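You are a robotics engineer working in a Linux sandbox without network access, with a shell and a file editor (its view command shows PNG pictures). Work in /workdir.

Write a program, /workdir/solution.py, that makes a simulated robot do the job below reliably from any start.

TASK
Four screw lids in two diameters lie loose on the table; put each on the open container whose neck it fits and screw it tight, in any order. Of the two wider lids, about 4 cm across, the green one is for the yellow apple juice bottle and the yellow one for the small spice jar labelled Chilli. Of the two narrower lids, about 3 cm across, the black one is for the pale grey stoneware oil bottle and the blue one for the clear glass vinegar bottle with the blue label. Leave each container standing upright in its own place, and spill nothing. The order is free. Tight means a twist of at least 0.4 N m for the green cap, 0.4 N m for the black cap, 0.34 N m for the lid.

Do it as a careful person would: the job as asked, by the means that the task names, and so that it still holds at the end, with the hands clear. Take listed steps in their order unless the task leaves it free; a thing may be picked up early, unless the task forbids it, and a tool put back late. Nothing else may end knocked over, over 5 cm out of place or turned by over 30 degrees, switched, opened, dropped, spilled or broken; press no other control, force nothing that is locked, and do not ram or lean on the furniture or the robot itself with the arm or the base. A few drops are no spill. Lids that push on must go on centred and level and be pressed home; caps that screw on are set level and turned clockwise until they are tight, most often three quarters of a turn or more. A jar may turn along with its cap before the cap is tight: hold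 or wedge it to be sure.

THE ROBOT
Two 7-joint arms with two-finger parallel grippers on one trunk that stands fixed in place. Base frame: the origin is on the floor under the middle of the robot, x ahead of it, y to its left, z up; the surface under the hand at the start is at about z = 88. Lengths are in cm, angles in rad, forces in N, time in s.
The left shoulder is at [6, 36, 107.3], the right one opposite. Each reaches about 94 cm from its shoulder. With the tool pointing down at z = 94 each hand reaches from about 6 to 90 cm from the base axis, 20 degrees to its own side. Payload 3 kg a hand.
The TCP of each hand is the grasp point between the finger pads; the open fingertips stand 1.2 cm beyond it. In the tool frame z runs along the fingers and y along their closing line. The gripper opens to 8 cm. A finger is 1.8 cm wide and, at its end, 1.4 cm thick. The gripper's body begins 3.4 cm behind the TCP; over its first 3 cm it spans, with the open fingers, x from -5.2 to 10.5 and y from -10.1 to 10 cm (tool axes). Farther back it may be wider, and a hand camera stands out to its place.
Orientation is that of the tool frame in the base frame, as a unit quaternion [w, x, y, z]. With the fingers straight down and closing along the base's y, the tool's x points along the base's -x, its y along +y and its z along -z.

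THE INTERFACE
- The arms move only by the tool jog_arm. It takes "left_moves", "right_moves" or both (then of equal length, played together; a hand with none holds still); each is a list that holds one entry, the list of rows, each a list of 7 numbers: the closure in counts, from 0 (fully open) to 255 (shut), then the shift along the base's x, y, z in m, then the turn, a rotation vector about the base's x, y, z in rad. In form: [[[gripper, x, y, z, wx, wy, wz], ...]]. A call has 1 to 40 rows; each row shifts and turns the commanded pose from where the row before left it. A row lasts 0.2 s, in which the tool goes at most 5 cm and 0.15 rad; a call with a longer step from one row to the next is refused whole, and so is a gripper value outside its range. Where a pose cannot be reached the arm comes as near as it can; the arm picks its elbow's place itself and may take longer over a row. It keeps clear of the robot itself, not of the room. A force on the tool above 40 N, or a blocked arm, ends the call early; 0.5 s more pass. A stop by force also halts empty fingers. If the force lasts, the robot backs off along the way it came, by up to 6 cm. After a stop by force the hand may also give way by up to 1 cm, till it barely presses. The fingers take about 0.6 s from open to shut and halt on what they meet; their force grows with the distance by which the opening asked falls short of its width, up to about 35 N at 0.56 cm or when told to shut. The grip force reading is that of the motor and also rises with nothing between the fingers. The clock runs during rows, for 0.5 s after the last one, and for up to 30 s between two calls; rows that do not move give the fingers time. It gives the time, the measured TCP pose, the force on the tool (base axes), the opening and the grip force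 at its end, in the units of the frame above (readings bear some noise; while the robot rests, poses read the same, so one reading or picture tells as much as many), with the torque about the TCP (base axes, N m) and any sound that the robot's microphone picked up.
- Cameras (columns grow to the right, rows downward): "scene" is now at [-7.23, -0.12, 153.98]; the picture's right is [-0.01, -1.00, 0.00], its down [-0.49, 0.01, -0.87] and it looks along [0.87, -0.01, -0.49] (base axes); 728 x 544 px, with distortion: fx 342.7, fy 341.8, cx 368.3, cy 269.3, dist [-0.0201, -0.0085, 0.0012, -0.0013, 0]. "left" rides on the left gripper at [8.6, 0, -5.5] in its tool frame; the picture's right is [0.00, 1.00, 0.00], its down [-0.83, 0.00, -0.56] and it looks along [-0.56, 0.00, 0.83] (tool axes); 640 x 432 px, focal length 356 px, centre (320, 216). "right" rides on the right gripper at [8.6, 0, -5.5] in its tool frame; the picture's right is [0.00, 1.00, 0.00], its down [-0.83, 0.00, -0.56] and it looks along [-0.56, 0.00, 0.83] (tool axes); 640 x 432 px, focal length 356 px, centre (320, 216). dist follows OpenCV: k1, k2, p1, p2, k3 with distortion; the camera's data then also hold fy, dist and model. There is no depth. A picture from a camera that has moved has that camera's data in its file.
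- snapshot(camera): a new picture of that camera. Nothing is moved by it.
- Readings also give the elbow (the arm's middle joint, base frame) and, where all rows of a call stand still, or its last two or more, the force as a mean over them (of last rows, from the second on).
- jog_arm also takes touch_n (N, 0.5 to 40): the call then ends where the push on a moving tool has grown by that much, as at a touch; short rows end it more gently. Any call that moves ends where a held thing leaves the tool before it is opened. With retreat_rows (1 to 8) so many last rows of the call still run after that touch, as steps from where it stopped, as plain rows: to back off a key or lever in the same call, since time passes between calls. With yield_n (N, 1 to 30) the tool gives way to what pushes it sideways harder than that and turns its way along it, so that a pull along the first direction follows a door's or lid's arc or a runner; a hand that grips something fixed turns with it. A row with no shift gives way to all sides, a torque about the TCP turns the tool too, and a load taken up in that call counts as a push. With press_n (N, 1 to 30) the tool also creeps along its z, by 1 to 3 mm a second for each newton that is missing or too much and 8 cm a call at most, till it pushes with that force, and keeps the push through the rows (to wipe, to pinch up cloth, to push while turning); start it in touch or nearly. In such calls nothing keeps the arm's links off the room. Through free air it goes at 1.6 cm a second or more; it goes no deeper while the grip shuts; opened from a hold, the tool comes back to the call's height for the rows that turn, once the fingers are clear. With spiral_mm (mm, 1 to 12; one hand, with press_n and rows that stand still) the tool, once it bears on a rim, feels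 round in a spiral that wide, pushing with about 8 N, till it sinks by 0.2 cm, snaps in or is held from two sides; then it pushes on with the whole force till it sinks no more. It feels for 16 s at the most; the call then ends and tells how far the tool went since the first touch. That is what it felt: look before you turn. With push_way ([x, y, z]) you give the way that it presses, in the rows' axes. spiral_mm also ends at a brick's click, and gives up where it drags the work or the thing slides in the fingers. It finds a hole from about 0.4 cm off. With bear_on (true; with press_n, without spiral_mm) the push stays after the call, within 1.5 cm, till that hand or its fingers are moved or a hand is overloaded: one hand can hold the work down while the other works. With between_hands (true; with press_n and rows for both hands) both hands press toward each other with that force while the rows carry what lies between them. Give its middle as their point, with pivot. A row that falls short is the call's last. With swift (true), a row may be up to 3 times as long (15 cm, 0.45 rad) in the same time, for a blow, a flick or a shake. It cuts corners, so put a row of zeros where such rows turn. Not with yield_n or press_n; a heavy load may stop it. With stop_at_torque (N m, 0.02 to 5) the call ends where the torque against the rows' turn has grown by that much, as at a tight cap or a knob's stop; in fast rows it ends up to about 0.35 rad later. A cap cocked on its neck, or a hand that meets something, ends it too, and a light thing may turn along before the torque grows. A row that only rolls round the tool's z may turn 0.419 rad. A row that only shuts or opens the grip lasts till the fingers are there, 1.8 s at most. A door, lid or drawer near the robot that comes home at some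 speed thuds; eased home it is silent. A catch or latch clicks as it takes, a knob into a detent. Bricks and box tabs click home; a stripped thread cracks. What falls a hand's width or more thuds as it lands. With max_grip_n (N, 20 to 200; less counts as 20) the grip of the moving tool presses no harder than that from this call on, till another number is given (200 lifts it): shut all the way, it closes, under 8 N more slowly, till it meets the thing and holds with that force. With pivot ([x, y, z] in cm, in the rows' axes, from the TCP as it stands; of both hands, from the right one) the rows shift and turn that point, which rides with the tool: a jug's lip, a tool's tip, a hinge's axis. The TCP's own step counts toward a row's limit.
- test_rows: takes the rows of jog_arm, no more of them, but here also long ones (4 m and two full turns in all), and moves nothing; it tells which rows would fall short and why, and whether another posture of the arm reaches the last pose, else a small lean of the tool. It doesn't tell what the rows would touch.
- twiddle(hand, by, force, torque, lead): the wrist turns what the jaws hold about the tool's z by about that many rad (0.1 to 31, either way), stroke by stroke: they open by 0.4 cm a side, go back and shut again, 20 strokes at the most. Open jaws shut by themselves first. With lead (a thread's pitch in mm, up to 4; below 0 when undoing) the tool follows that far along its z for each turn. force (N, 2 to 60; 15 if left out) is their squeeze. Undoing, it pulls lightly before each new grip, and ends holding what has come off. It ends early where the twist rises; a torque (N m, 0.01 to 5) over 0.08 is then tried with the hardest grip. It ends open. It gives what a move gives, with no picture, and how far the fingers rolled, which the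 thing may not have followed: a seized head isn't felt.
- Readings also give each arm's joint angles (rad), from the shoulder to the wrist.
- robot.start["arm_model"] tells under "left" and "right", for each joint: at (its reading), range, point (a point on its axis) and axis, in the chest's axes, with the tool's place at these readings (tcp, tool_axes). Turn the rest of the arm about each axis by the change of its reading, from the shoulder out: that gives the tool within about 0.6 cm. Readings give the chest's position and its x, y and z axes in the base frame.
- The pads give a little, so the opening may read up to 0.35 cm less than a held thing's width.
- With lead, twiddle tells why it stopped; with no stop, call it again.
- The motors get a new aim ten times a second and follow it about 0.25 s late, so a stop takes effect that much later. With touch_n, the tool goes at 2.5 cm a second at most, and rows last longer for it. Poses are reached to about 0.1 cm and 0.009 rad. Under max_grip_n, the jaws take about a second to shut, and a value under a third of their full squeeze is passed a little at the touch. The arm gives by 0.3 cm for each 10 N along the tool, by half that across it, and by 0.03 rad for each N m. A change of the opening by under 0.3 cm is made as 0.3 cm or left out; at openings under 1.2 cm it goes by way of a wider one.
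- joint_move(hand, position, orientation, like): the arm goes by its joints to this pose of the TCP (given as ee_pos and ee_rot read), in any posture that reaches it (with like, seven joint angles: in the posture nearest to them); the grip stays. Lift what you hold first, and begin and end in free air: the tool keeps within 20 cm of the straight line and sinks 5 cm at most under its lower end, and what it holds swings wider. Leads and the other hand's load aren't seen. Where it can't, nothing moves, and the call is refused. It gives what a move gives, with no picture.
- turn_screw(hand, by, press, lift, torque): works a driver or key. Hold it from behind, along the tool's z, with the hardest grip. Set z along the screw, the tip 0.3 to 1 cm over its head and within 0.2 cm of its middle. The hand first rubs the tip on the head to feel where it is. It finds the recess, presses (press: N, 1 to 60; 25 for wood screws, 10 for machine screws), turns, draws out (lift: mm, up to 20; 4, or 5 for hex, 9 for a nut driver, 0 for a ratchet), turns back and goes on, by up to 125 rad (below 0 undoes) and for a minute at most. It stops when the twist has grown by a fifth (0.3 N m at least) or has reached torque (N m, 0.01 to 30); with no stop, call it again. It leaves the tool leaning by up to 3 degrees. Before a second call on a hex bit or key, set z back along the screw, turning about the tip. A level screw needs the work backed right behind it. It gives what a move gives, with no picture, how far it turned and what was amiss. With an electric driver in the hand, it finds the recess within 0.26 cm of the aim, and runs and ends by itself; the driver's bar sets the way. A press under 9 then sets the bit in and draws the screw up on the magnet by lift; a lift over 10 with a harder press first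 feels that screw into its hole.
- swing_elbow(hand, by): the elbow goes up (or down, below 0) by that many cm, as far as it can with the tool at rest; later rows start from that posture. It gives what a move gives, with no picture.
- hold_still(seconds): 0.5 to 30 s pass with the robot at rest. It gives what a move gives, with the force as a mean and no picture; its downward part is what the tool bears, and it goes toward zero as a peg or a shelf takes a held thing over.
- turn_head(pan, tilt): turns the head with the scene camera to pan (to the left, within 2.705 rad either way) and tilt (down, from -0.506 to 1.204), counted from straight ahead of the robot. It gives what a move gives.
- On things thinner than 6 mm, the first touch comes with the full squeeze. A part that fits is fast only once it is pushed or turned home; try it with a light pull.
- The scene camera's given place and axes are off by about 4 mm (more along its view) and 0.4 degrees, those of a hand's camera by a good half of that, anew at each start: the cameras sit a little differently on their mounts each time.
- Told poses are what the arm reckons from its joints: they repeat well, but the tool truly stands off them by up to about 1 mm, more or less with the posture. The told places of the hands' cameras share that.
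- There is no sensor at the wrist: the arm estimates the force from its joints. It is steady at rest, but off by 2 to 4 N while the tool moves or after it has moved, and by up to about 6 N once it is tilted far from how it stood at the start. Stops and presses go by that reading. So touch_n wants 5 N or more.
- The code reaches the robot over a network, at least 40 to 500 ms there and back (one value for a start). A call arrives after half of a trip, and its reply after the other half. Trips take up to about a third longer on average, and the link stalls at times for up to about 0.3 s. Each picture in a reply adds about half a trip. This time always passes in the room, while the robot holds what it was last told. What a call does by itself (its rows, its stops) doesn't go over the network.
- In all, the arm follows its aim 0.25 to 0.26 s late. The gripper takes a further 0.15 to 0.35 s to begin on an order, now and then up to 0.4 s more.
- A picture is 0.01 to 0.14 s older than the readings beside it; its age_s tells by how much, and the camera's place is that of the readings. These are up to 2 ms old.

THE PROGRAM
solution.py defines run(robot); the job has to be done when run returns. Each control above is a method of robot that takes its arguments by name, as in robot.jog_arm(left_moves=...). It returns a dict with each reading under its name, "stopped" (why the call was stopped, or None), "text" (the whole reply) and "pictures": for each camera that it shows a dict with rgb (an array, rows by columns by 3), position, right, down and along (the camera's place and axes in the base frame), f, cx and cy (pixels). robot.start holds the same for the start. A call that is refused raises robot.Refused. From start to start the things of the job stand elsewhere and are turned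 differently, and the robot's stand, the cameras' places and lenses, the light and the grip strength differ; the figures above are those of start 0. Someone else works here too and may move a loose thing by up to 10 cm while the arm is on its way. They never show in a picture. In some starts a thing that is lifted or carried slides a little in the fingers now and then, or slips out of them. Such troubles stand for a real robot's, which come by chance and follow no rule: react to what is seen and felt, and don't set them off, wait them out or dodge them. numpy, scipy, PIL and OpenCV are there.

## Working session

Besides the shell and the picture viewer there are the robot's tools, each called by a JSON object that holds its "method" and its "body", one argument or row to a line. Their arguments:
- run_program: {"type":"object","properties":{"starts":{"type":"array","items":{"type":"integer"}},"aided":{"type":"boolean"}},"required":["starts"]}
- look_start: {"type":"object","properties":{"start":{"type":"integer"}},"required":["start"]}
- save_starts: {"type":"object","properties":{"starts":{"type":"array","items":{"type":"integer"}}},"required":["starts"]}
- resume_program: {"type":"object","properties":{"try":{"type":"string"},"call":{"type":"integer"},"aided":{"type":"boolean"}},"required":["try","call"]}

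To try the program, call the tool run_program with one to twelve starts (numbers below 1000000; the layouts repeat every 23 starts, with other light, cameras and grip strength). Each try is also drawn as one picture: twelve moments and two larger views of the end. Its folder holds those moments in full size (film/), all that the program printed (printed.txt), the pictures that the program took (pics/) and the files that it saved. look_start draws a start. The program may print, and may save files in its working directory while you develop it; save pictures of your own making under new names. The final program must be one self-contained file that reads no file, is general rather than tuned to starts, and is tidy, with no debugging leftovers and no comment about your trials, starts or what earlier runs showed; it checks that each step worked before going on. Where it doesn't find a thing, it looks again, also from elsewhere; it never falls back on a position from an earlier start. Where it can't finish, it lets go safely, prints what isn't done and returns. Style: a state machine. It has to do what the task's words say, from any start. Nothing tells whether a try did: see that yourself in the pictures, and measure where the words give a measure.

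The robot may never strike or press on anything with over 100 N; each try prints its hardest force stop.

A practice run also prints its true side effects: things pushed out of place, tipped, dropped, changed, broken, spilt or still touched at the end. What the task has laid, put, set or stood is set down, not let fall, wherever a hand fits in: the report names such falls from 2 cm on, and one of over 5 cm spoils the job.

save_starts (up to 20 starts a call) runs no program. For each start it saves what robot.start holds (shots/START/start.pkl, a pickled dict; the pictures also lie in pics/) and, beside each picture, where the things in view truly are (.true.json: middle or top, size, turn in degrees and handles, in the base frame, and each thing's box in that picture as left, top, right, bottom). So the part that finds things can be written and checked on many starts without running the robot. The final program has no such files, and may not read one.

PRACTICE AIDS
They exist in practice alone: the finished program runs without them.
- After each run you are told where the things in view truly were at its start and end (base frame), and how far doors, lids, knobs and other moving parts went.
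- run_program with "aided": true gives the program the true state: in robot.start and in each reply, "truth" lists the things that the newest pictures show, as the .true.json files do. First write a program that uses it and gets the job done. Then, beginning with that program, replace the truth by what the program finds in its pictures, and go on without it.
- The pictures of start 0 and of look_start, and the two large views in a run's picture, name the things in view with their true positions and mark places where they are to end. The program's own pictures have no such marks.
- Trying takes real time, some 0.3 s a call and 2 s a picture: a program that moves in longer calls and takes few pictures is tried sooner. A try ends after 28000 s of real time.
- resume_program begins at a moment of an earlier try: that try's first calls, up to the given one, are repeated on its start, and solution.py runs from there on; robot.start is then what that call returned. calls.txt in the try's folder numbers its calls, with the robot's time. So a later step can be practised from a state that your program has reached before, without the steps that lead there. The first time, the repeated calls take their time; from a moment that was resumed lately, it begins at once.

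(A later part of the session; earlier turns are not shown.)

View /workdir/out/scenes0.png

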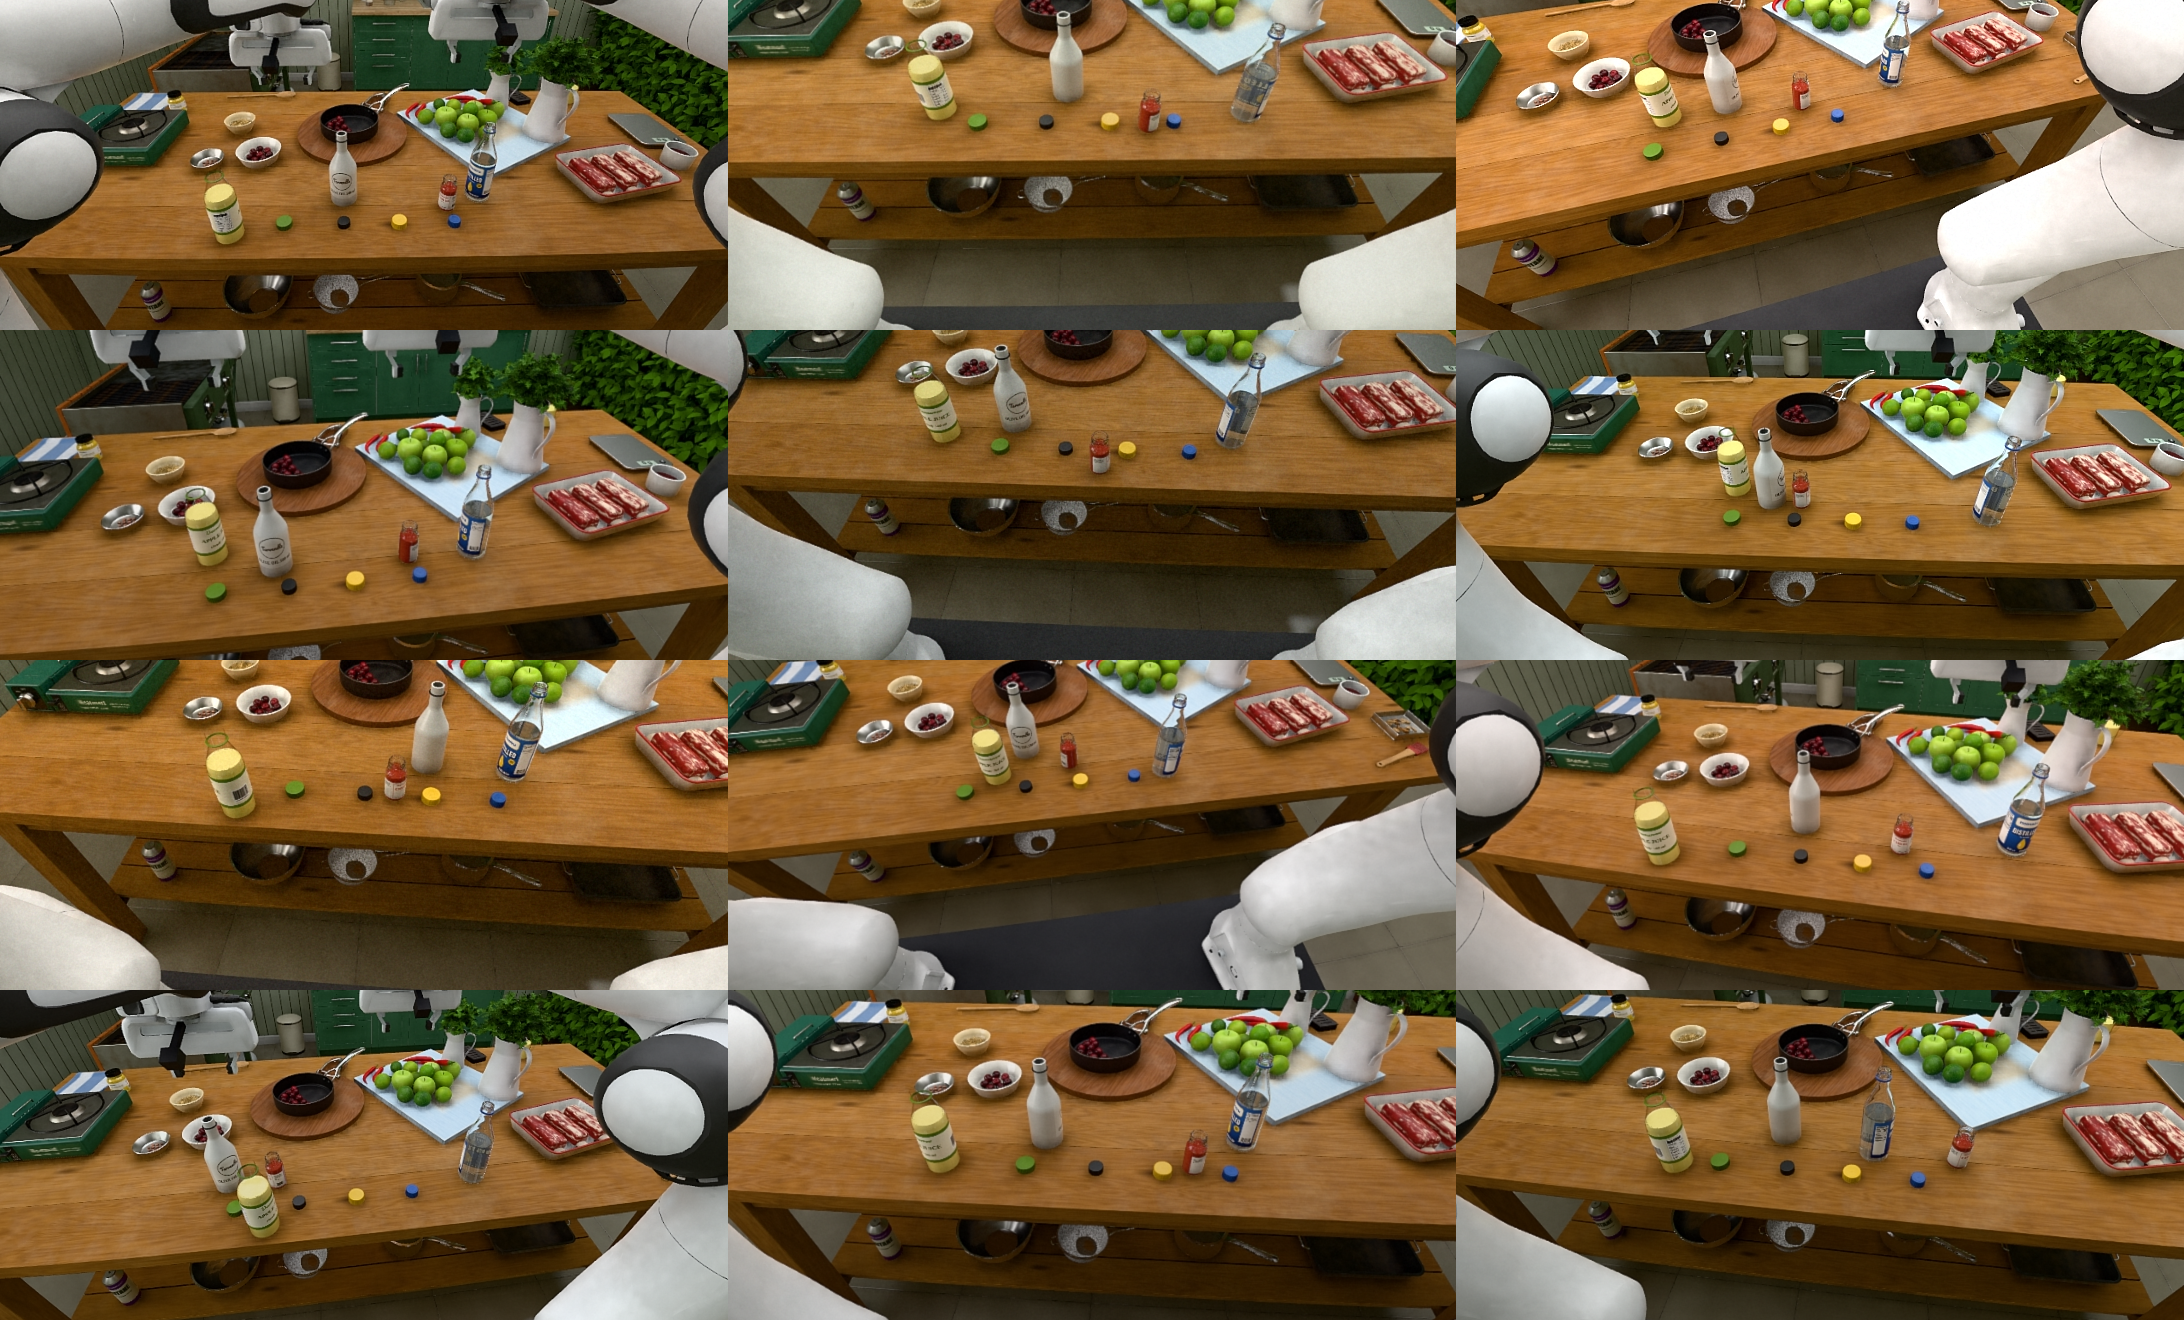

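View /workdir/out/scenes1.png

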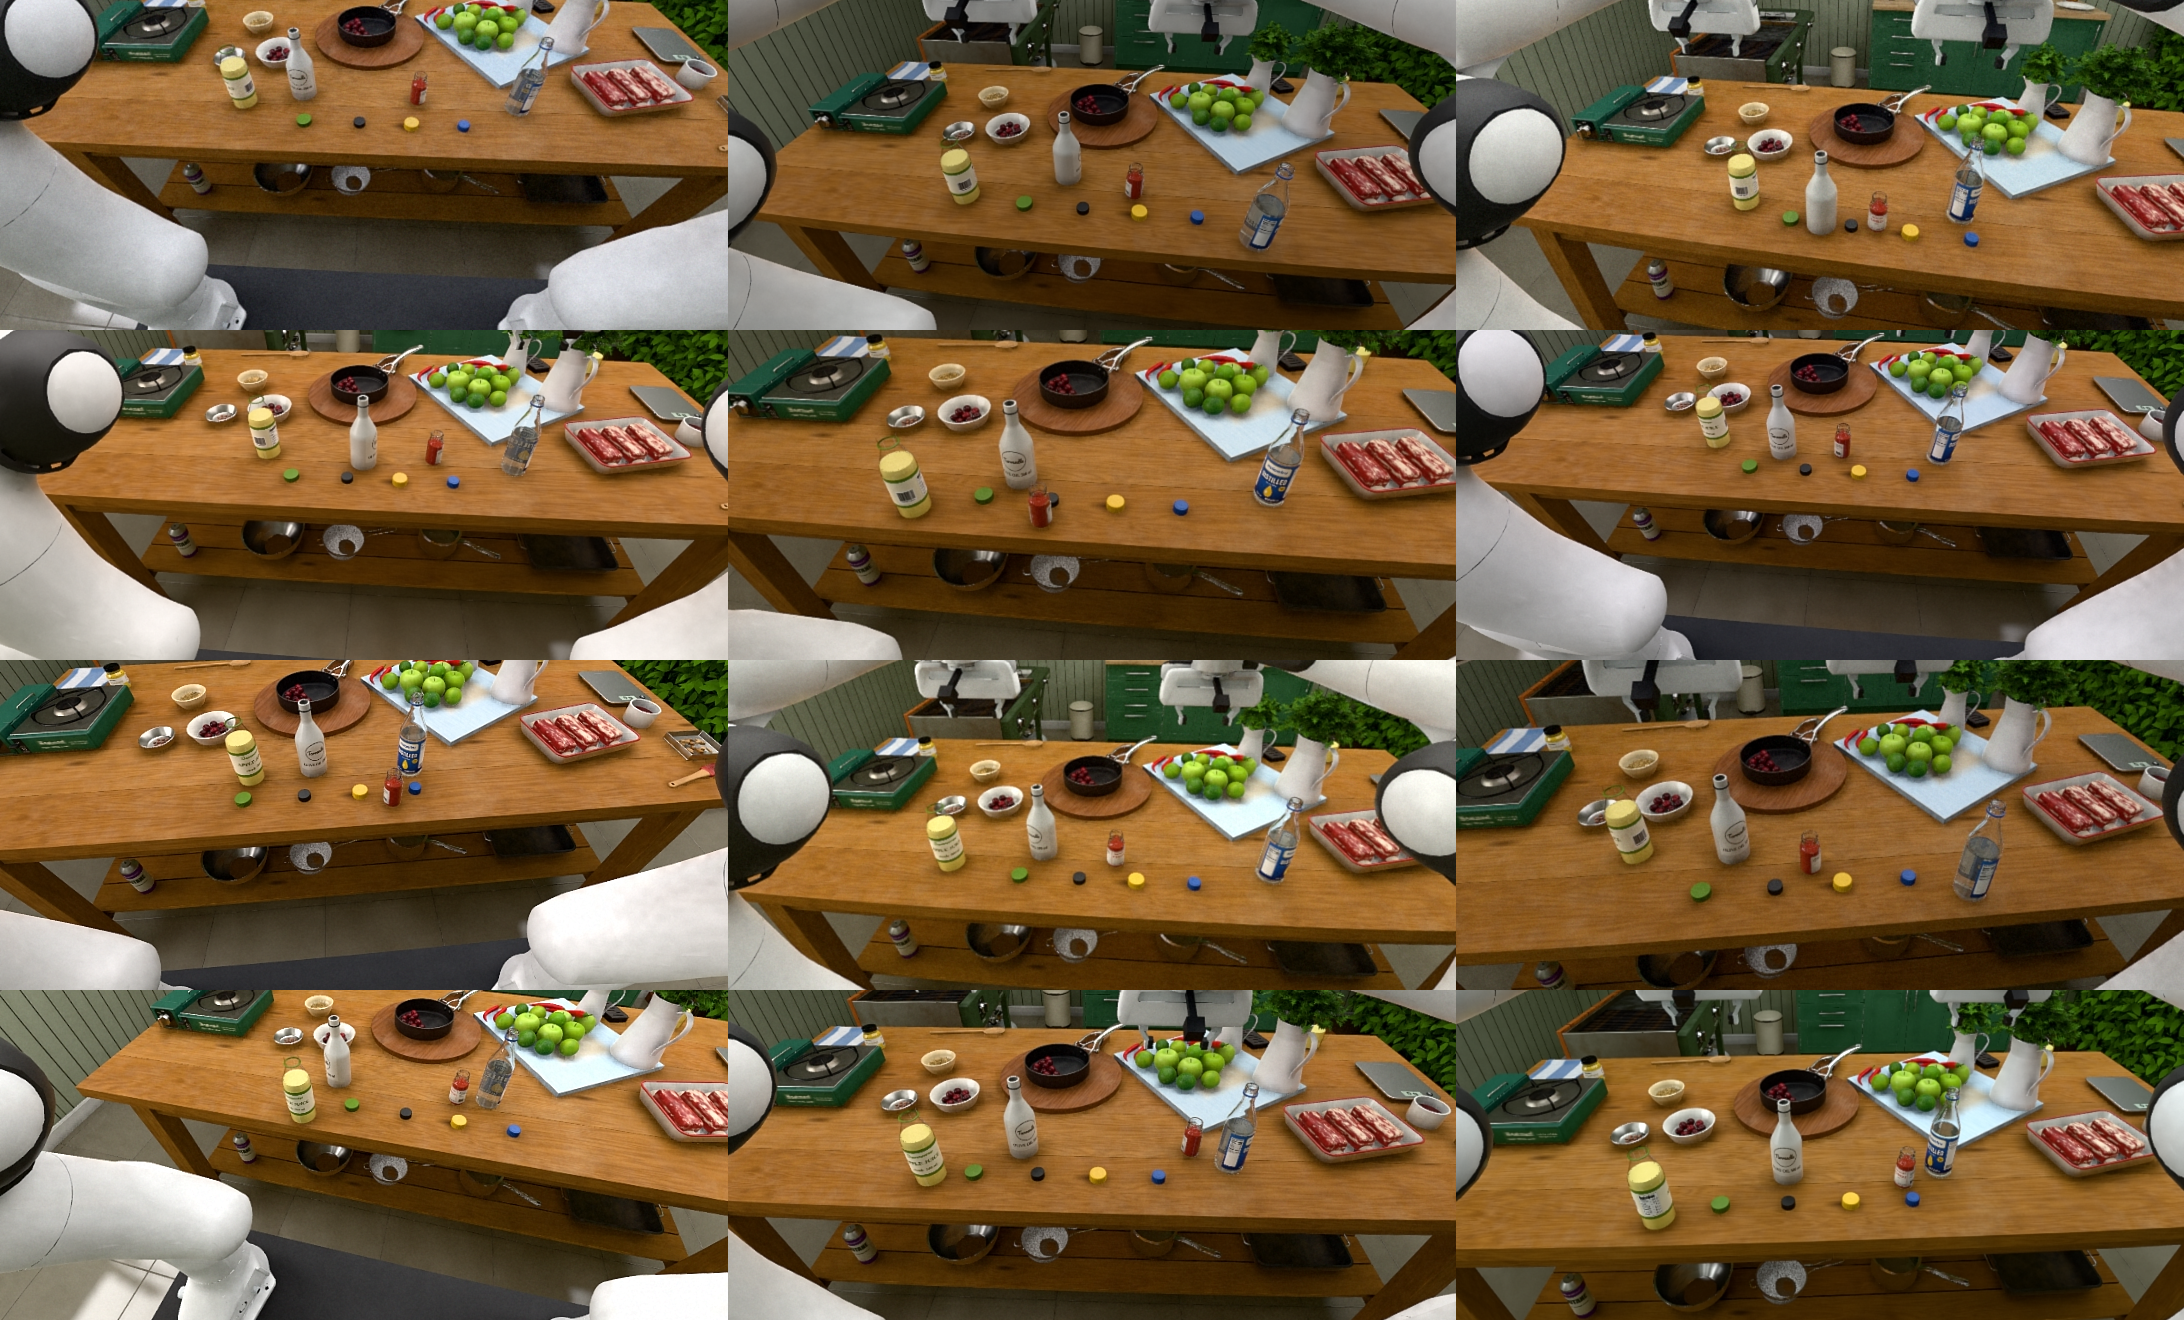

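```bash
cd /workdir; cat > solution.py <<'E'
import numpy as np, os, sys, time, pickle
from scipy.spatial.transform import Rotation as Rot
def q2R(q): return Rot.from_quat([q[1],q[2],q[3],q[0]]).as_matrix()
def down(yaw=0): return Rot.from_rotvec([0,0,yaw]).as_matrix()@np.array([[-1,0,0],[0,1,0],[0,0,-1.]])
class B:
    def __init__(s,robot):
        s.r=robot; s.last=robot.start; s.g={'left':0,'right':0}
    def pose(s,h): return np.array(s.last[h+'_ee_pos']),q2R(s.last[h+'_ee_rot'])
    def show(s,h,tag=''):
        l=s.last
        print(tag,'t',l['t'],l[h+'_ee_pos'],np.round(Rot.from_matrix(q2R(l[h+'_ee_rot'])@down().T).as_rotvec(),3),'F',l[h+'_ft_force'],'T',l[h+'_wrist_torque'],'w',l[h+'_grip_width'],l[h+'_grasp_force'],'stop',l['stopped'],list(l.get('pictures',{})))
    def jog(s,h,rows,**k):
        s.last=s.r.jog_arm(**{h+'_moves':[[list(map(float,r)) for r in rows]]},**k); return s.last
    def go(s,h,p,R=None,v=3.0,**k):
        p0,R0=s.pose(h)
        d=np.array(p)-p0; w=Rot.from_matrix((R0 if R is None else R)@R0.T).as_rotvec()
        n=int(max(1,np.ceil(np.linalg.norm(d)/v),np.ceil(np.linalg.norm(w)/0.14)))
        s.jog(h,[[s.g[h],*(d/n/100),*(w/n)]]*n+[[s.g[h],0,0,0,0,0,0]],**k); s.show(h,'go')
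    def grip(s,h,g,**k):
        s.g[h]=g; s.jog(h,[[g,0,0,0,0,0,0]]*3,**k); s.show(h,'grip')
def run(robot):
    print(os.getcwd(), os.path.exists('/workdir/dev'), [a for a in dir(robot) if not a.startswith('__')])
    b=B(robot); h='left'
    print(robot.start['truth'])
    b.go(h,[55,5,122],down()); print(b.last['text']); print(b.last.keys())
    b.go(h,[55,5,100],down())
    b.go(h,[55,5,89.6],down())
    b.grip(h,255)
    b.go(h,[55,5,116],down())
    b.go(h,[64.7,5.4,113],down())
    for c in ('left','scene'):
        r=robot.snapshot(camera=c); print(r.keys(), r['text'])
    b.go(h,[64.7,5.4,111],down())
    b.go(h,[64.7,5.4,108],down(),v=0.3,touch_n=6); print(b.last['text'])
    b.jog(h,[[255,0,0,0,0,0,0]]*4,press_n=10); b.show(h,'press'); print(b.last['text'])
    for i in range(4):
        b.jog(h,[[255,0,0,0,0,0,-0.14]]*3,press_n=10,stop_at_torque=0.5); b.show(h,'turn')
    print(b.last['text'])
    print(b.last.get('truth'))
E
```

```text
(no output)
```

{"method": "run_program", "body": {
  "starts": [0],
  "aided": true
}}

```text
start 0: the program ran to its end; ended at 24 s after 15 calls; force stops 0; side effects: oil bottle/cap is still touched; picture: runs/003_start0/film.png
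truly, at the start (base frame, cm): apple juice bottle middle [52.1, 32.7, 97.9], turned 63.0 degrees; stoneware oil bottle middle [64.7, 5.4, 98.6], turned -95.0 degrees; condiment bottle middle [65.5, -31.7, 99.6], turned -151.0 degrees; spice jar middle [61.1, -22.2, 93.0], turned -138.0 degrees; green cap middle [55.0, 20.0, 88.8], turned -90.0 degrees; black cap middle [55.0, 5.0, 88.8], turned -90.0 degrees; lid middle [55.0, -23.0, 88.9], turned -90.0 degrees; red cherry middle [81.1, 31.7, 89.6], turned -149.0 degrees; lid middle [55.0, -9.0, 88.9], turned -90.0 degrees; red cherry middle [83.4, 30.4, 89.6], turned -90.0 degrees; red cherry middle [80.5, 34.3, 89.6], turned 160.0 degrees
truly, at the end (base frame, cm): apple juice bottle middle [52.1, 32.7, 97.9], turned 63.0 degrees; stoneware oil bottle middle [64.7, 5.3, 98.7], turned -95.0 degrees; condiment bottle middle [65.5, -31.7, 99.6], turned -151.0 degrees; spice jar middle [61.1, -22.2, 93.0], turned -138.0 degrees; black cap middle [64.8, 5.3, 109.1], turned -176.0 degrees; lid middle [55.0, -9.0, 88.9], turned -90.0 degrees; green cap middle [55.0, 20.0, 88.8], turned -90.0 degrees; pitted cherry middle [91.4, 5.7, 91.6], turned 8.0 degrees; pitted cherry middle [91.5, 8.4, 91.6], turned 70.0 degrees; pitted cherry middle [92.0, 3.4, 91.6], turned 37.0 degrees; pitted cherry middle [93.2, 10.6, 91.6], turned -13.0 degrees; pitted cherry middle [93.7, 8.0, 91.6], turned -64.0 degrees; pitted cherry middle [94.2, 5.2, 91.6], turned -40.0 degrees; pitted cherry middle [95.7, 9.4, 91.6], turned -142.0 degrees; lid middle [55.0, -23.0, 88.9], turned -90.0 degrees; pitted cherry middle [96.2, 12.0, 91.6], turned -104.0 degrees
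8.0
right_grasp_force: 0.0
right_joint angles: [0.169, -0.134, 0.105, 1.546, 0.014, 1.728, 0.276]
right_elbow: [9.7, -34.51, 139.69]
left joints allow a turn about the tool's z of: [2.618, -3.316]
chest position: [-0.01, -0.01, 107.3]
chest axes: [[1.0, 0.0, 0.0002], [0.0, 1.0, -0.0001], [-0.0002, 0.0001, 1.0]]
head pan, tilt: [-0.014, 0.515]
[{'name': 'apple juice bottle', 'centre': [52.1, 32.7, 97.9], 'size': [6.8, 6.8, 19.8], 'yaw': 63.0, 'tilt': 0, 'foot_top_z': [88.0, 107.8]}, {'name': 'stoneware oil bottle', 'centre': [64.7, 5.3, 98.7], 'size': [7.2, 7.2, 21.3], 'yaw': -95.0, 'tilt': 0, 'foot_top_z': [88.0, 109.3]}, {'name': 'condiment bottle', 'centre': [65.5, -31.7, 99.6], 'size': [6.6, 6.6, 23.3], 'yaw': -151.0, 'tilt': 0, 'foot_top_z': [88.0, 111.3]}, {'name': 'spice jar', 'centre': [61.1, -22.2, 93.0], 'size': [4.3, 4.3, 10.0], 'yaw': -138.0, 'tilt': 0, 'foot_top_z': [88.0, 98.0]}, {'name': 'black cap', 'centre': [64.8, 5.3, 109.1], 'size': [3.2, 3.2, 1.6], 'yaw': -176.0, 'tilt': 0, 'foot_top_z': [108.2, 109.9]}, {'name': 'lid', 'centre': [55.0, -9.0, 88.9], 'size': [3.9, 3.9, 1.8], 'yaw': -90.0, 'tilt': 0, 'foot_top_z': [88.0, 89.8]}, {'name': 'green cap', 'centre': [55.0, 20.0, 88.8], 'size': [4.0, 4.0, 1.6], 'yaw': -90.0, 'tilt': 0, 'foot_top_z': [88.0, 89.6]}, {'name': 'pitted cherry', 'centre': [91.4, 5.7, 91.6], 'size': [2.4, 2.3, 2.1], 'yaw': 8.0, 'tilt': 15, 'foot_top_z': [90.2, 93.1]}, {'name': 'pitted cherry', 'centre': [91.5, 8.4, 91.6], 'size': [2.4, 2.3, 2.0], 'yaw': 70.0, 'tilt': 51, 'foot_top_z': [89.7, 93.5]}, {'name': 'pitted cherry', 'centre': [92.0, 3.4, 91.6], 'size': [2.4, 2.3, 2.0], 'yaw': 37.0, 'tilt': 8, 'foot_top_z': [90.4, 92.8]}, {'name': 'pitted cherry', 'centre': [93.2, 10.6, 91.6], 'size': [2.3, 2.2, 2.0], 'yaw': -13.0, 'tilt': 44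, 'foot_top_z': [90.0, 93.1]}, {'name': 'pitted cherry', 'centre': [93.7, 8.0, 91.6], 'size': [2.4, 2.3, 2.0], 'yaw': -64.0, 'tilt': 32, 'foot_top_z': [90.1, 93.1]}, {'name': 'pitted cherry', 'centre': [94.2, 5.2, 91.6], 'size': [2.3, 2.2, 2.0], 'yaw': -40.0, 'tilt': 15, 'foot_top_z': [90.3, 92.8]}, {'name': 'pitted cherry', 'centre': [95.7, 9.4, 91.6], 'size': [2.3, 2.2, 2.0], 'yaw': -142.0, 'tilt': 8, 'foot_top_z': [90.4, 92.7]}, {'name': 'lid', 'centre': [55.0, -23.0, 88.9], 'size': [3.2, 3.2, 1.8], 'yaw': -90.0, 'tilt': 0, 'foot_top_z': [88.0, 89.8]}, {'name': 'pitted cherry', 'centre': [96.2, 12.0, 91.6], 'size': [2.4, 2.3, 2.1], 'yaw': -104.0, 'tilt': 55, 'foot_top_z': [89.7, 93.6]}]
```

```bash
cd /workdir; ls runs/003_start0 runs/003_start0/*/; cat runs/003_start0/calls.txt | cut -c1-200; cut -c1-420 runs/003_start0/printed.txt | grep -v -E "^(right_|chest|head)"
```

```text
runs/003_start0:
calls.txt
film
film.png
pics
printed.txt
solution.py

runs/003_start0/film/:
00_0s.png
01_0s.png
02_6s.png
03_6s.png
04_12s.png
05_12s.png
06_14s.png
07_14s.png
08_20s.png
09_20s.png
10_24s.png
11_24s.png

runs/003_start0/pics/:
000_left.json
000_left.png
000_right.json
000_right.png
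000_scene.json
000_scene.png
009_left.json
009_left.png
010_scene.json
010_scene.png
1 1.9 s jog_arm
2 4.5 s jog_arm
3 6.3 s jog_arm
4 8.8 s jog_arm
5 11.6 s jog_arm
6 13.4 s jog_arm
7 13.7 s snapshot
8 14.2 s snapshot
9 15.5 s jog_arm
10 16.9 s jog_arm
11 18.5 s jog_arm
12 20.1 s jog_arm
13 21.5 s jog_arm
14 22.9 s jog_arm
15 24.3 s jog_arm
/workdir/runs/003_start0 True ['Refused', '_answer', '_n', 'start']
[{'name': 'apple juice bottle', 'centre': [52.1, 32.7, 97.9], 'size': [6.8, 6.8, 19.8], 'yaw': 63.0, 'tilt': 0, 'foot_top_z': [88.0, 107.8]}, {'name': 'stoneware oil bottle', 'centre': [64.7, 5.4, 98.6], 'size': [7.2, 7.2, 21.3], 'yaw': -95.0, 'tilt': 0, 'foot_top_z': [88.0, 109.3]}, {'name': 'condiment bottle', 'centre': [65.5, -31.7, 99.6], 'size': [6.6, 6.6, 23.3], 'yaw': -151.0, 'tilt': 0, 'foot_top_z': [88.0, 11
go t 1.9 [55.01, 5.02, 122.0] [0.    0.    0.002] F [-1.3, 1.0, -1.0] T [-0.22, -0.21, -0.02] w 8.0 0.0 stop None []
t: 1.9
left_ee_pos: [55.01, 5.02, 122.0]
left_ee_rot: [0.0, -0.001, 1.0, 0.0]
left_ft_force: [-1.3, 1.0, -1.0]
left_wrist_torque: [-0.22, -0.21, -0.02]
left_grip_width: 8.0
left_grasp_force: 0.0
left_joint angles: [0.367, 0.061, 0.204, 1.611, -0.012, 1.47, 0.574]
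left_elbow: [14.69, 30.8, 138.31]
left joints allow a turn about the tool's z of: [4.189, -1.396]
dict_keys(['stopped', 'text', 't', 'left_ee_pos', 'left_ee_rot', 'left_ft_force', 'left_wrist_torque', 'left_grip_width', 'left_grasp_force', 'left_joint angles', 'left_elbow', 'right_ee_pos', 'right_ee_rot', 'right_ft_force', 'right_wrist_torque', 'right_grip_width', 'right_grasp_force', 'right_joint angles', 'right_elbow', "left joints allow a turn about the tool's z of", 'chest position', 'chest axes', 'head pan, 
go t 4.5 [55.01, 5.03, 100.0] [0.    0.    0.002] F [-0.3, 0.7, -1.6] T [-0.03, -0.12, -0.06] w 8.0 0.0 stop None []
go t 6.3 [54.98, 4.9, 89.58] [0.    0.    0.002] F [-2.2, 0.4, -3.9] T [-0.2, -0.42, -0.01] w 8.0 0.1 stop None []
grip t 8.8 [54.97, 4.96, 89.58] [0. 0. 0.] F [-1.8, -0.4, -3.0] T [-0.04, -0.3, -0.01] w 3.07 35.4 stop None []
go t 11.6 [54.95, 4.94, 116.11] [0. 0. 0.] F [-0.5, 1.1, -1.8] T [-0.06, -0.12, -0.17] w 3.07 33.7 stop None []
go t 13.4 [64.75, 5.45, 112.89] [0. 0. 0.] F [0.3, 0.1, -2.7] T [0.02, -0.12, -0.16] w 3.07 34.7 stop None []
dict_keys(['stopped', 'text', 'taken', 'truth', 'pictures']) taken
dict_keys(['stopped', 'text', 'taken', 'truth', 'pictures']) taken
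go t 15.5 [64.76, 5.36, 111.02] [0. 0. 0.] F [-0.8, 1.5, -1.1] T [-0.3, -0.2, -0.03] w 3.07 34.0 stop None []
go t 16.9 [64.76, 5.36, 110.87] [0. 0. 0.] F [-0.5, 0.3, -1.2] T [-0.03, -0.05, -0.1] w 3.07 33.7 stop stopped in row 3 (left hand): the force on the tool changed by as much as was asked; the commanded pose now lies on the row's line, as far along as the tool got []
t: 16.9
left_ee_pos: [64.76, 5.36, 110.87]
left_ee_rot: [0.0, 0.0, 1.0, 0.0]
left_ft_force: [-0.5, 0.3, -1.2]
left_wrist_torque: [-0.03, -0.05, -0.1]
left_grip_width: 3.07
left_grasp_force: 33.7
left_joint angles: [0.333, 0.344, 0.178, 1.513, -0.061, 1.29, 0.517]
left_elbow: [22.81, 28.58, 134.29]
left joints allow a turn about the tool's z of: [4.538, -1.571]
stopped in row 3 (left hand): the force on the tool changed by as much as was asked; the commanded pose now lies on the row's line, as far along as the tool got
press t 18.5 [64.65, 5.38, 109.95] [-0.002 -0.002  0.   ] F [-1.7, 2.2, 8.5] T [-0.09, -0.18, -0.08] w 3.07 33.7 stop None []
t: 18.5
left_ee_pos: [64.65, 5.38, 109.95]
left_ee_rot: [0.001, 0.0, 1.0, -0.001]
left_ft_force: [-1.7, 2.2, 8.5]
left_mean force: [-1.54, 2.01, 4.11]
left_wrist_torque: [-0.09, -0.18, -0.08]
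left_grip_width: 3.07
left_grasp_force: 33.7
left_joint angles: [0.332, 0.342, 0.176, 1.539, -0.061, 1.264, 0.517]
left_elbow: [22.79, 28.69, 134.3]
left joints allow a turn about the tool's z of: [4.538, -1.571]
turn t 20.1 [64.67, 5.38, 109.93] [ 0.004 -0.004 -0.423] F [-1.8, 2.3, 9.3] T [0.07, -0.05, 0.06] w 3.07 34.0 stop None []
turn t 21.5 [64.73, 5.39, 109.92] [ 0.004 -0.004 -0.841] F [-2.3, 3.3, 12.5] T [0.22, -0.11, -0.01] w 3.07 33.5 stop None []
turn t 22.9 [64.74, 5.38, 109.9] [ 0.004 -0.006 -1.257] F [-5.9, 0.8, 8.9] T [-0.06, -0.64, -0.04] w 3.07 33.9 stop None []
turn t 24.3 [64.75, 5.3, 109.89] [ 0.005 -0.005 -1.681] F [-2.8, 2.1, 8.5] T [0.13, -0.18, -0.13] w 3.07 33.6 stop None []
t: 24.3
left_ee_pos: [64.75, 5.3, 109.89]
left_ee_rot: [0.002, 0.745, 0.667, 0.002]
left_ft_force: [-2.8, 2.1, 8.5]
left_wrist_torque: [0.13, -0.18, -0.13]
left_grip_width: 3.07
left_grasp_force: 33.6
left_joint angles: [0.169, 0.361, 0.375, 1.538, -0.138, 1.264, -1.119]
left_elbow: [23.59, 29.88, 134.18]
left joints allow a turn about the tool's z of: [2.618, -3.316]
[{'name': 'apple juice bottle', 'centre': [52.1, 32.7, 97.9], 'size': [6.8, 6.8, 19.8], 'yaw': 63.0, 'tilt': 0, 'foot_top_z': [88.0, 107.8]}, {'name': 'stoneware oil bottle', 'centre': [64.7, 5.3, 98.7], 'size': [7.2, 7.2, 21.3], 'yaw': -95.0, 'tilt': 0, 'foot_top_z': [88.0, 109.3]}, {'name': 'condiment bottle', 'centre': [65.5, -31.7, 99.6], 'size': [6.6, 6.6, 23.3], 'yaw': -151.0, 'tilt': 0, 'foot_top_z': [88.0, 11
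```

View /workdir/runs/003_start0/film.png

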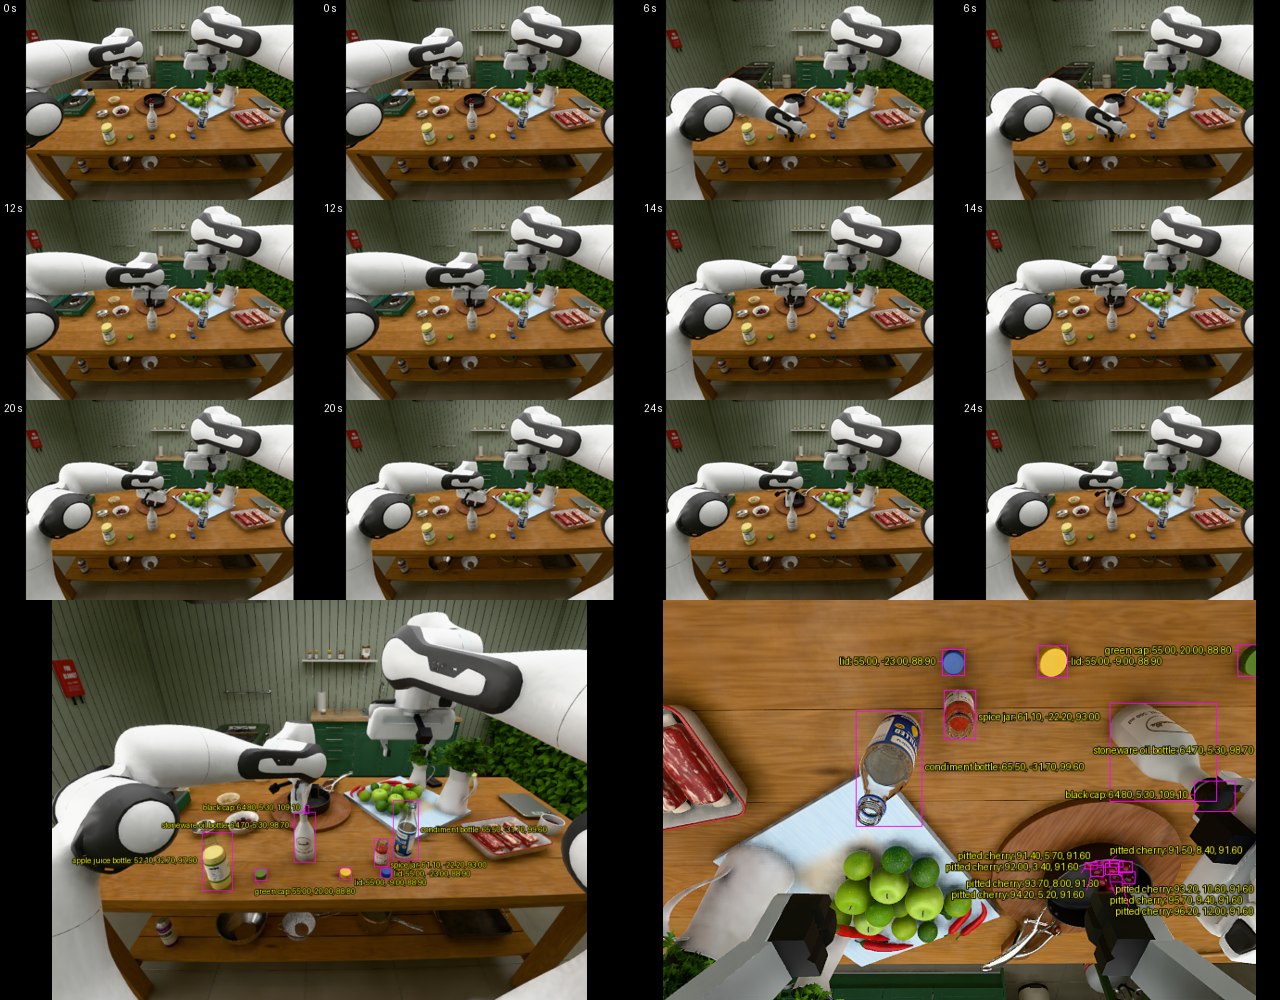

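View /workdir/runs/003_start0/pics/009_left.png

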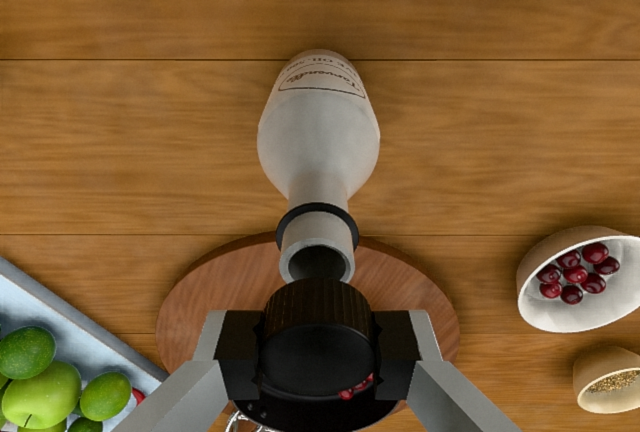

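View /workdir/runs/003_start0/pics/010_scene.png

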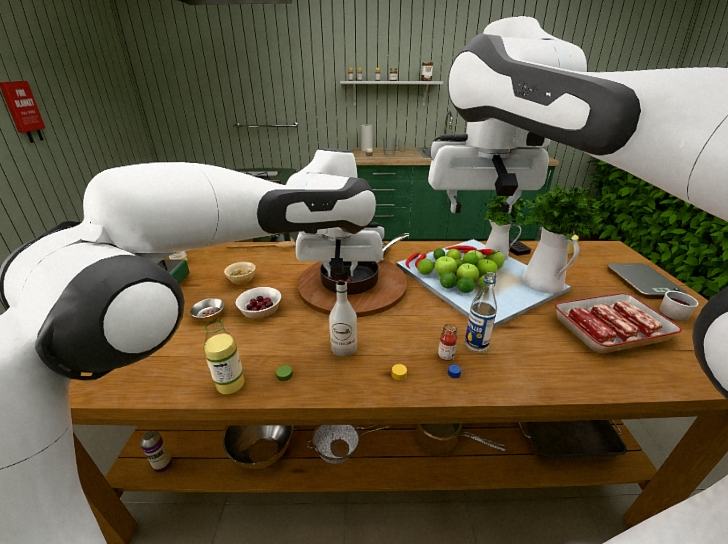

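```bash
cd /workdir; cat > dev/xb.py <<'E'
import numpy as np, os, sys, time, pickle
from scipy.spatial.transform import Rotation as Rot
def q2R(q): return Rot.from_quat([q[1],q[2],q[3],q[0]]).as_matrix()
def R2q(R):
    q=Rot.from_matrix(R).as_quat(); return [float(q[3]),float(q[0]),float(q[1]),float(q[2])]
def down(yaw=0): return Rot.from_rotvec([0,0,yaw]).as_matrix()@np.array([[-1,0,0],[0,1,0],[0,0,-1.]])
class B:
    def __init__(s,robot):
        s.r=robot; s.last=robot.start; s.g={h:(0 if s.last[h+'_grasp_force']<5 else 255) for h in ('left','right')}
        s.cmd={h:s.pose(h) for h in ('left','right')}
    def pose(s,h): return np.array(s.last[h+'_ee_pos']),q2R(s.last[h+'_ee_rot'])
    def truth(s,name,size=None):
        for t in s.last.get('truth',[]):
            if t['name'].startswith(name) and (size is None or abs(t['size'][0]-size)<0.2): return t
    def tt(s,*names):
        print('     ',' | '.join(f"{t['name'][:9]} {t['centre']} yaw {t['yaw']} tilt {t['tilt']}" for t in s.last.get('truth',[]) if any(t['name'].startswith(n) for n in names)))
    def show(s,h,tag=''):
        l=s.last; R=q2R(l[h+'_ee_rot'])
        print(tag,h[0],'t',l['t'],l[h+'_ee_pos'],'z',np.round(R[:,2],3),'yaw %.3f'%np.arctan2(-R[1,0],-R[0,0]),'F',l[h+'_ft_force'],'T',l[h+'_wrist_torque'],'w',l[h+'_grip_width'],l[h+'_grasp_force'],'q7',l[h+'_joint angles'][6],(l['stopped'] or '')[:110], [ (k,v) for k,v in l.items() if 'sound' in k])
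    def jog(s,h,rows,**k):
        s.last=s.r.jog_arm(**{h+'_moves':[[list(map(float,r)) for r in rows]]},**k)
        p,R=s.cmd[h]
        for r in rows: p=p+np.array(r[1:4])*100; R=Rot.from_rotvec(r[4:7]).as_matrix()@R
        s.cmd[h]=(p,R) if not s.last['stopped'] and 'press_n' not in k else s.pose(h)
        return s.last
    def go(s,h,p,R=None,v=3.0,**k):
        p0,R0=s.cmd[h]
        d=np.array(p)-p0; w=Rot.from_matrix((R0 if R is None else R)@R0.T).as_rotvec()
        n=int(max(1,np.ceil(np.linalg.norm(d)/v),np.ceil(np.linalg.norm(w)/0.14)))
        s.jog(h,[[s.g[h],*(d/n/100),*(w/n)]]*n+[[s.g[h],0,0,0,0,0,0]],**k); s.show(h,'go')
    def grip(s,h,g,**k):
        s.g[h]=g; s.jog(h,[[g,0,0,0,0,0,0]]*2,**k); s.show(h,'grip')
    def snap(s,c):
        r=s.r.snapshot(camera=c); return r['pictures'][c]
E
cat > solution.py <<'E'
import sys; sys.path.insert(0,'/workdir/dev')
from xb import *
def run(robot):
    b=B(robot); h='left'
    b.tt('stone','black')
    for i in range(6):
        b.jog(h,[[255,0,0,0,0,0,-0.14]]*3,press_n=10,stop_at_torque=0.5); b.show(h,'turn'); b.tt('stone','black')
    for k in range(3):
        b.grip(h,100)
        b.jog(h,[[100,0,0,0,0,0,0.4]]*8); b.show(h,'back');  b.tt('stone','black')
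        b.grip(h,255)
        for i in range(7):
            b.jog(h,[[255,0,0,0,0,0,-0.14]]*3,press_n=[10,20,30][k],stop_at_torque=0.7); b.show(h,'turn'); b.tt('stone','black')
    b.grip(h,0)
    b.go(h,b.pose(h)[0]+[0,0,10])
E
```

```text
(no output)
```

{"method": "resume_program", "body": {
  "try": "runs/003_start0",
  "call": 15,
  "aided": true
}}

```text
start 0: the program ran to its end; ended at 88 s after 38 calls; force stops 1, the hardest at 40 N; side effects: none; picture: runs/004_start0/film.png
truly, at the start (base frame, cm): apple juice bottle middle [52.1, 32.7, 97.9], turned 63.0 degrees; stoneware oil bottle middle [64.7, 5.4, 98.6], turned -95.0 degrees; condiment bottle middle [65.5, -31.7, 99.6], turned -151.0 degrees; spice jar middle [61.1, -22.2, 93.0], turned -138.0 degrees; green cap middle [55.0, 20.0, 88.8], turned -90.0 degrees; black cap middle [55.0, 5.0, 88.8], turned -90.0 degrees; lid middle [55.0, -23.0, 88.9], turned -90.0 degrees; red cherry middle [81.1, 31.7, 89.6], turned -149.0 degrees; lid middle [55.0, -9.0, 88.9], turned -90.0 degrees; red cherry middle [83.4, 30.4, 89.6], turned -90.0 degrees; red cherry middle [80.5, 34.3, 89.6], turned 160.0 degrees
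truly, at the end (base frame, cm): apple juice bottle middle [52.1, 32.7, 97.9], turned 63.0 degrees; stoneware oil bottle middle [64.8, 4.9, 98.6], turned 163.0 degrees; condiment bottle middle [65.5, -31.7, 99.6], turned -151.0 degrees; spice jar middle [61.1, -22.2, 93.0], turned -138.0 degrees; black cap middle [64.8, 4.9, 108.9], turned -79.0 degrees; lid middle [55.0, -9.0, 88.9], turned -90.0 degrees; green cap middle [55.0, 20.0, 88.8], turned -90.0 degrees; pitted cherry middle [91.4, 5.7, 91.6], turned 8.0 degrees; pitted cherry middle [91.5, 8.4, 91.6], turned 70.0 degrees; pitted cherry middle [92.0, 3.4, 91.6], turned 37.0 degrees; pitted cherry middle [93.2, 10.6, 91.6], turned -13.0 degrees; pitted cherry middle [93.7, 8.0, 91.6], turned -64.0 degrees; pitted cherry middle [94.2, 5.2, 91.6], turned -40.0 degrees; pitted cherry middle [95.7, 9.4, 91.6], turned -142.0 degrees; lid middle [55.0, -23.0, 88.9], turned -90.0 degrees; pitted cherry middle [96.2, 12.0, 91.6], turned -104.0 degrees
0.8, 0.5, -2.7] T [-0.12, -0.24, -0.11] w 4.84 0.0 q7 -3.04  []
back l t 70.2 [64.76, 5.43, 106.94] z [-0.001  0.002 -1.   ] yaw -0.468 F [-2.8, 0.4, -0.4] T [-0.06, -0.29, -0.07] w 4.84 0.1 q7 0.061  []
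      stoneware [64.7, 5.2, 98.6] yaw -44.0 tilt 0 | black cap [64.7, 5.2, 108.9] yaw 74.0 tilt 0
grip l t 72.5 [64.73, 5.38, 106.92] z [ 0.001  0.004 -1.   ] yaw -0.476 F [-3.5, 0.3, -0.5] T [0.05, -0.45, 0.0] w 2.57 35.0 q7 0.054  []
turn l t 74.0 [64.84, 5.22, 106.79] z [ 0.016 -0.008 -1.   ] yaw -0.892 F [-0.9, 2.5, 21.6] T [-0.37, -0.32, 0.19] w 2.57 35.2 q7 -0.351  []
      stoneware [64.9, 5.2, 98.6] yaw -65.0 tilt 0 | black cap [64.9, 5.2, 108.9] yaw 53.0 tilt 0
turn l t 75.4 [64.79, 5.12, 106.43] z [ 0.011 -0.011 -1.   ] yaw -1.313 F [0.6, -0.7, 22.3] T [-0.31, -0.06, 0.3] w 2.64 35.0 q7 -0.757  []
      stoneware [64.8, 5.1, 98.6] yaw -86.0 tilt 0 | black cap [64.8, 5.1, 108.9] yaw 31.0 tilt 0
turn l t 76.8 [64.8, 5.13, 106.27] z [ 0.01  -0.015 -1.   ] yaw -1.729 F [-3.1, 0.0, 27.7] T [-0.02, 0.04, 0.17] w 2.64 35.3 q7 -1.162  []
      stoneware [64.8, 5.1, 98.6] yaw -107.0 tilt 0 | black cap [64.8, 5.1, 108.9] yaw 11.0 tilt 0
turn l t 78.2 [64.75, 5.02, 106.27] z [ 0.007 -0.012 -1.   ] yaw -2.152 F [-3.8, -2.0, 30.1] T [-0.03, -0.01, 0.12] w 2.64 35.3 q7 -1.567  []
      stoneware [64.8, 5.0, 98.6] yaw -131.0 tilt 0 | black cap [64.7, 5.0, 108.9] yaw -13.0 tilt 0
turn l t 79.6 [64.65, 5.1, 106.26] z [ 0.003 -0.012 -1.   ] yaw -2.570 F [-6.1, 1.2, 29.1] T [-0.1, 0.32, 0.15] w 2.64 34.8 q7 -1.972  []
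      stoneware [64.6, 5.0, 98.6] yaw -155.0 tilt 0 | black cap [64.6, 5.0, 108.9] yaw -37.0 tilt 0
turn l t 81.2 [64.81, 5.08, 106.28] z [ 0.003 -0.008 -1.   ] yaw -2.897 F [-1.2, -0.2, 0.6] T [0.17, -0.11, -0.13] w 2.64 35.3 q7 -2.285 stopped in row 3 (left hand): the force on the tool passed its limit at 40 N (the readings are from after the  []
      stoneware [64.8, 5.0, 98.6] yaw -173.0 tilt 0 | black cap [64.8, 5.0, 108.9] yaw -55.0 tilt 0
turn l t 82.6 [64.83, 4.89, 106.27] z [ 0.001 -0.01  -1.   ] yaw 2.971 F [-3.7, 0.3, 25.0] T [0.25, 0.3, -0.03] w 2.64 34.9 q7 -2.679  []
      stoneware [64.8, 4.9, 98.6] yaw 163.0 tilt 0 | black cap [64.8, 4.9, 108.9] yaw -79.0 tilt 0
grip l t 85.9 [64.88, 4.91, 106.31] z [ 0.001 -0.008 -1.   ] yaw 2.969 F [-0.8, 1.2, -0.3] T [-0.26, -0.13, -0.11] w 7.97 0.1 q7 -2.683  []
go l t 87.7 [64.81, 5.1, 114.71] z [ 0.001 -0.008 -1.   ] yaw 2.967 F [-0.2, -1.4, -1.8] T [0.05, -0.15, -0.16] w 7.97 0.0 q7 -2.705  []
```

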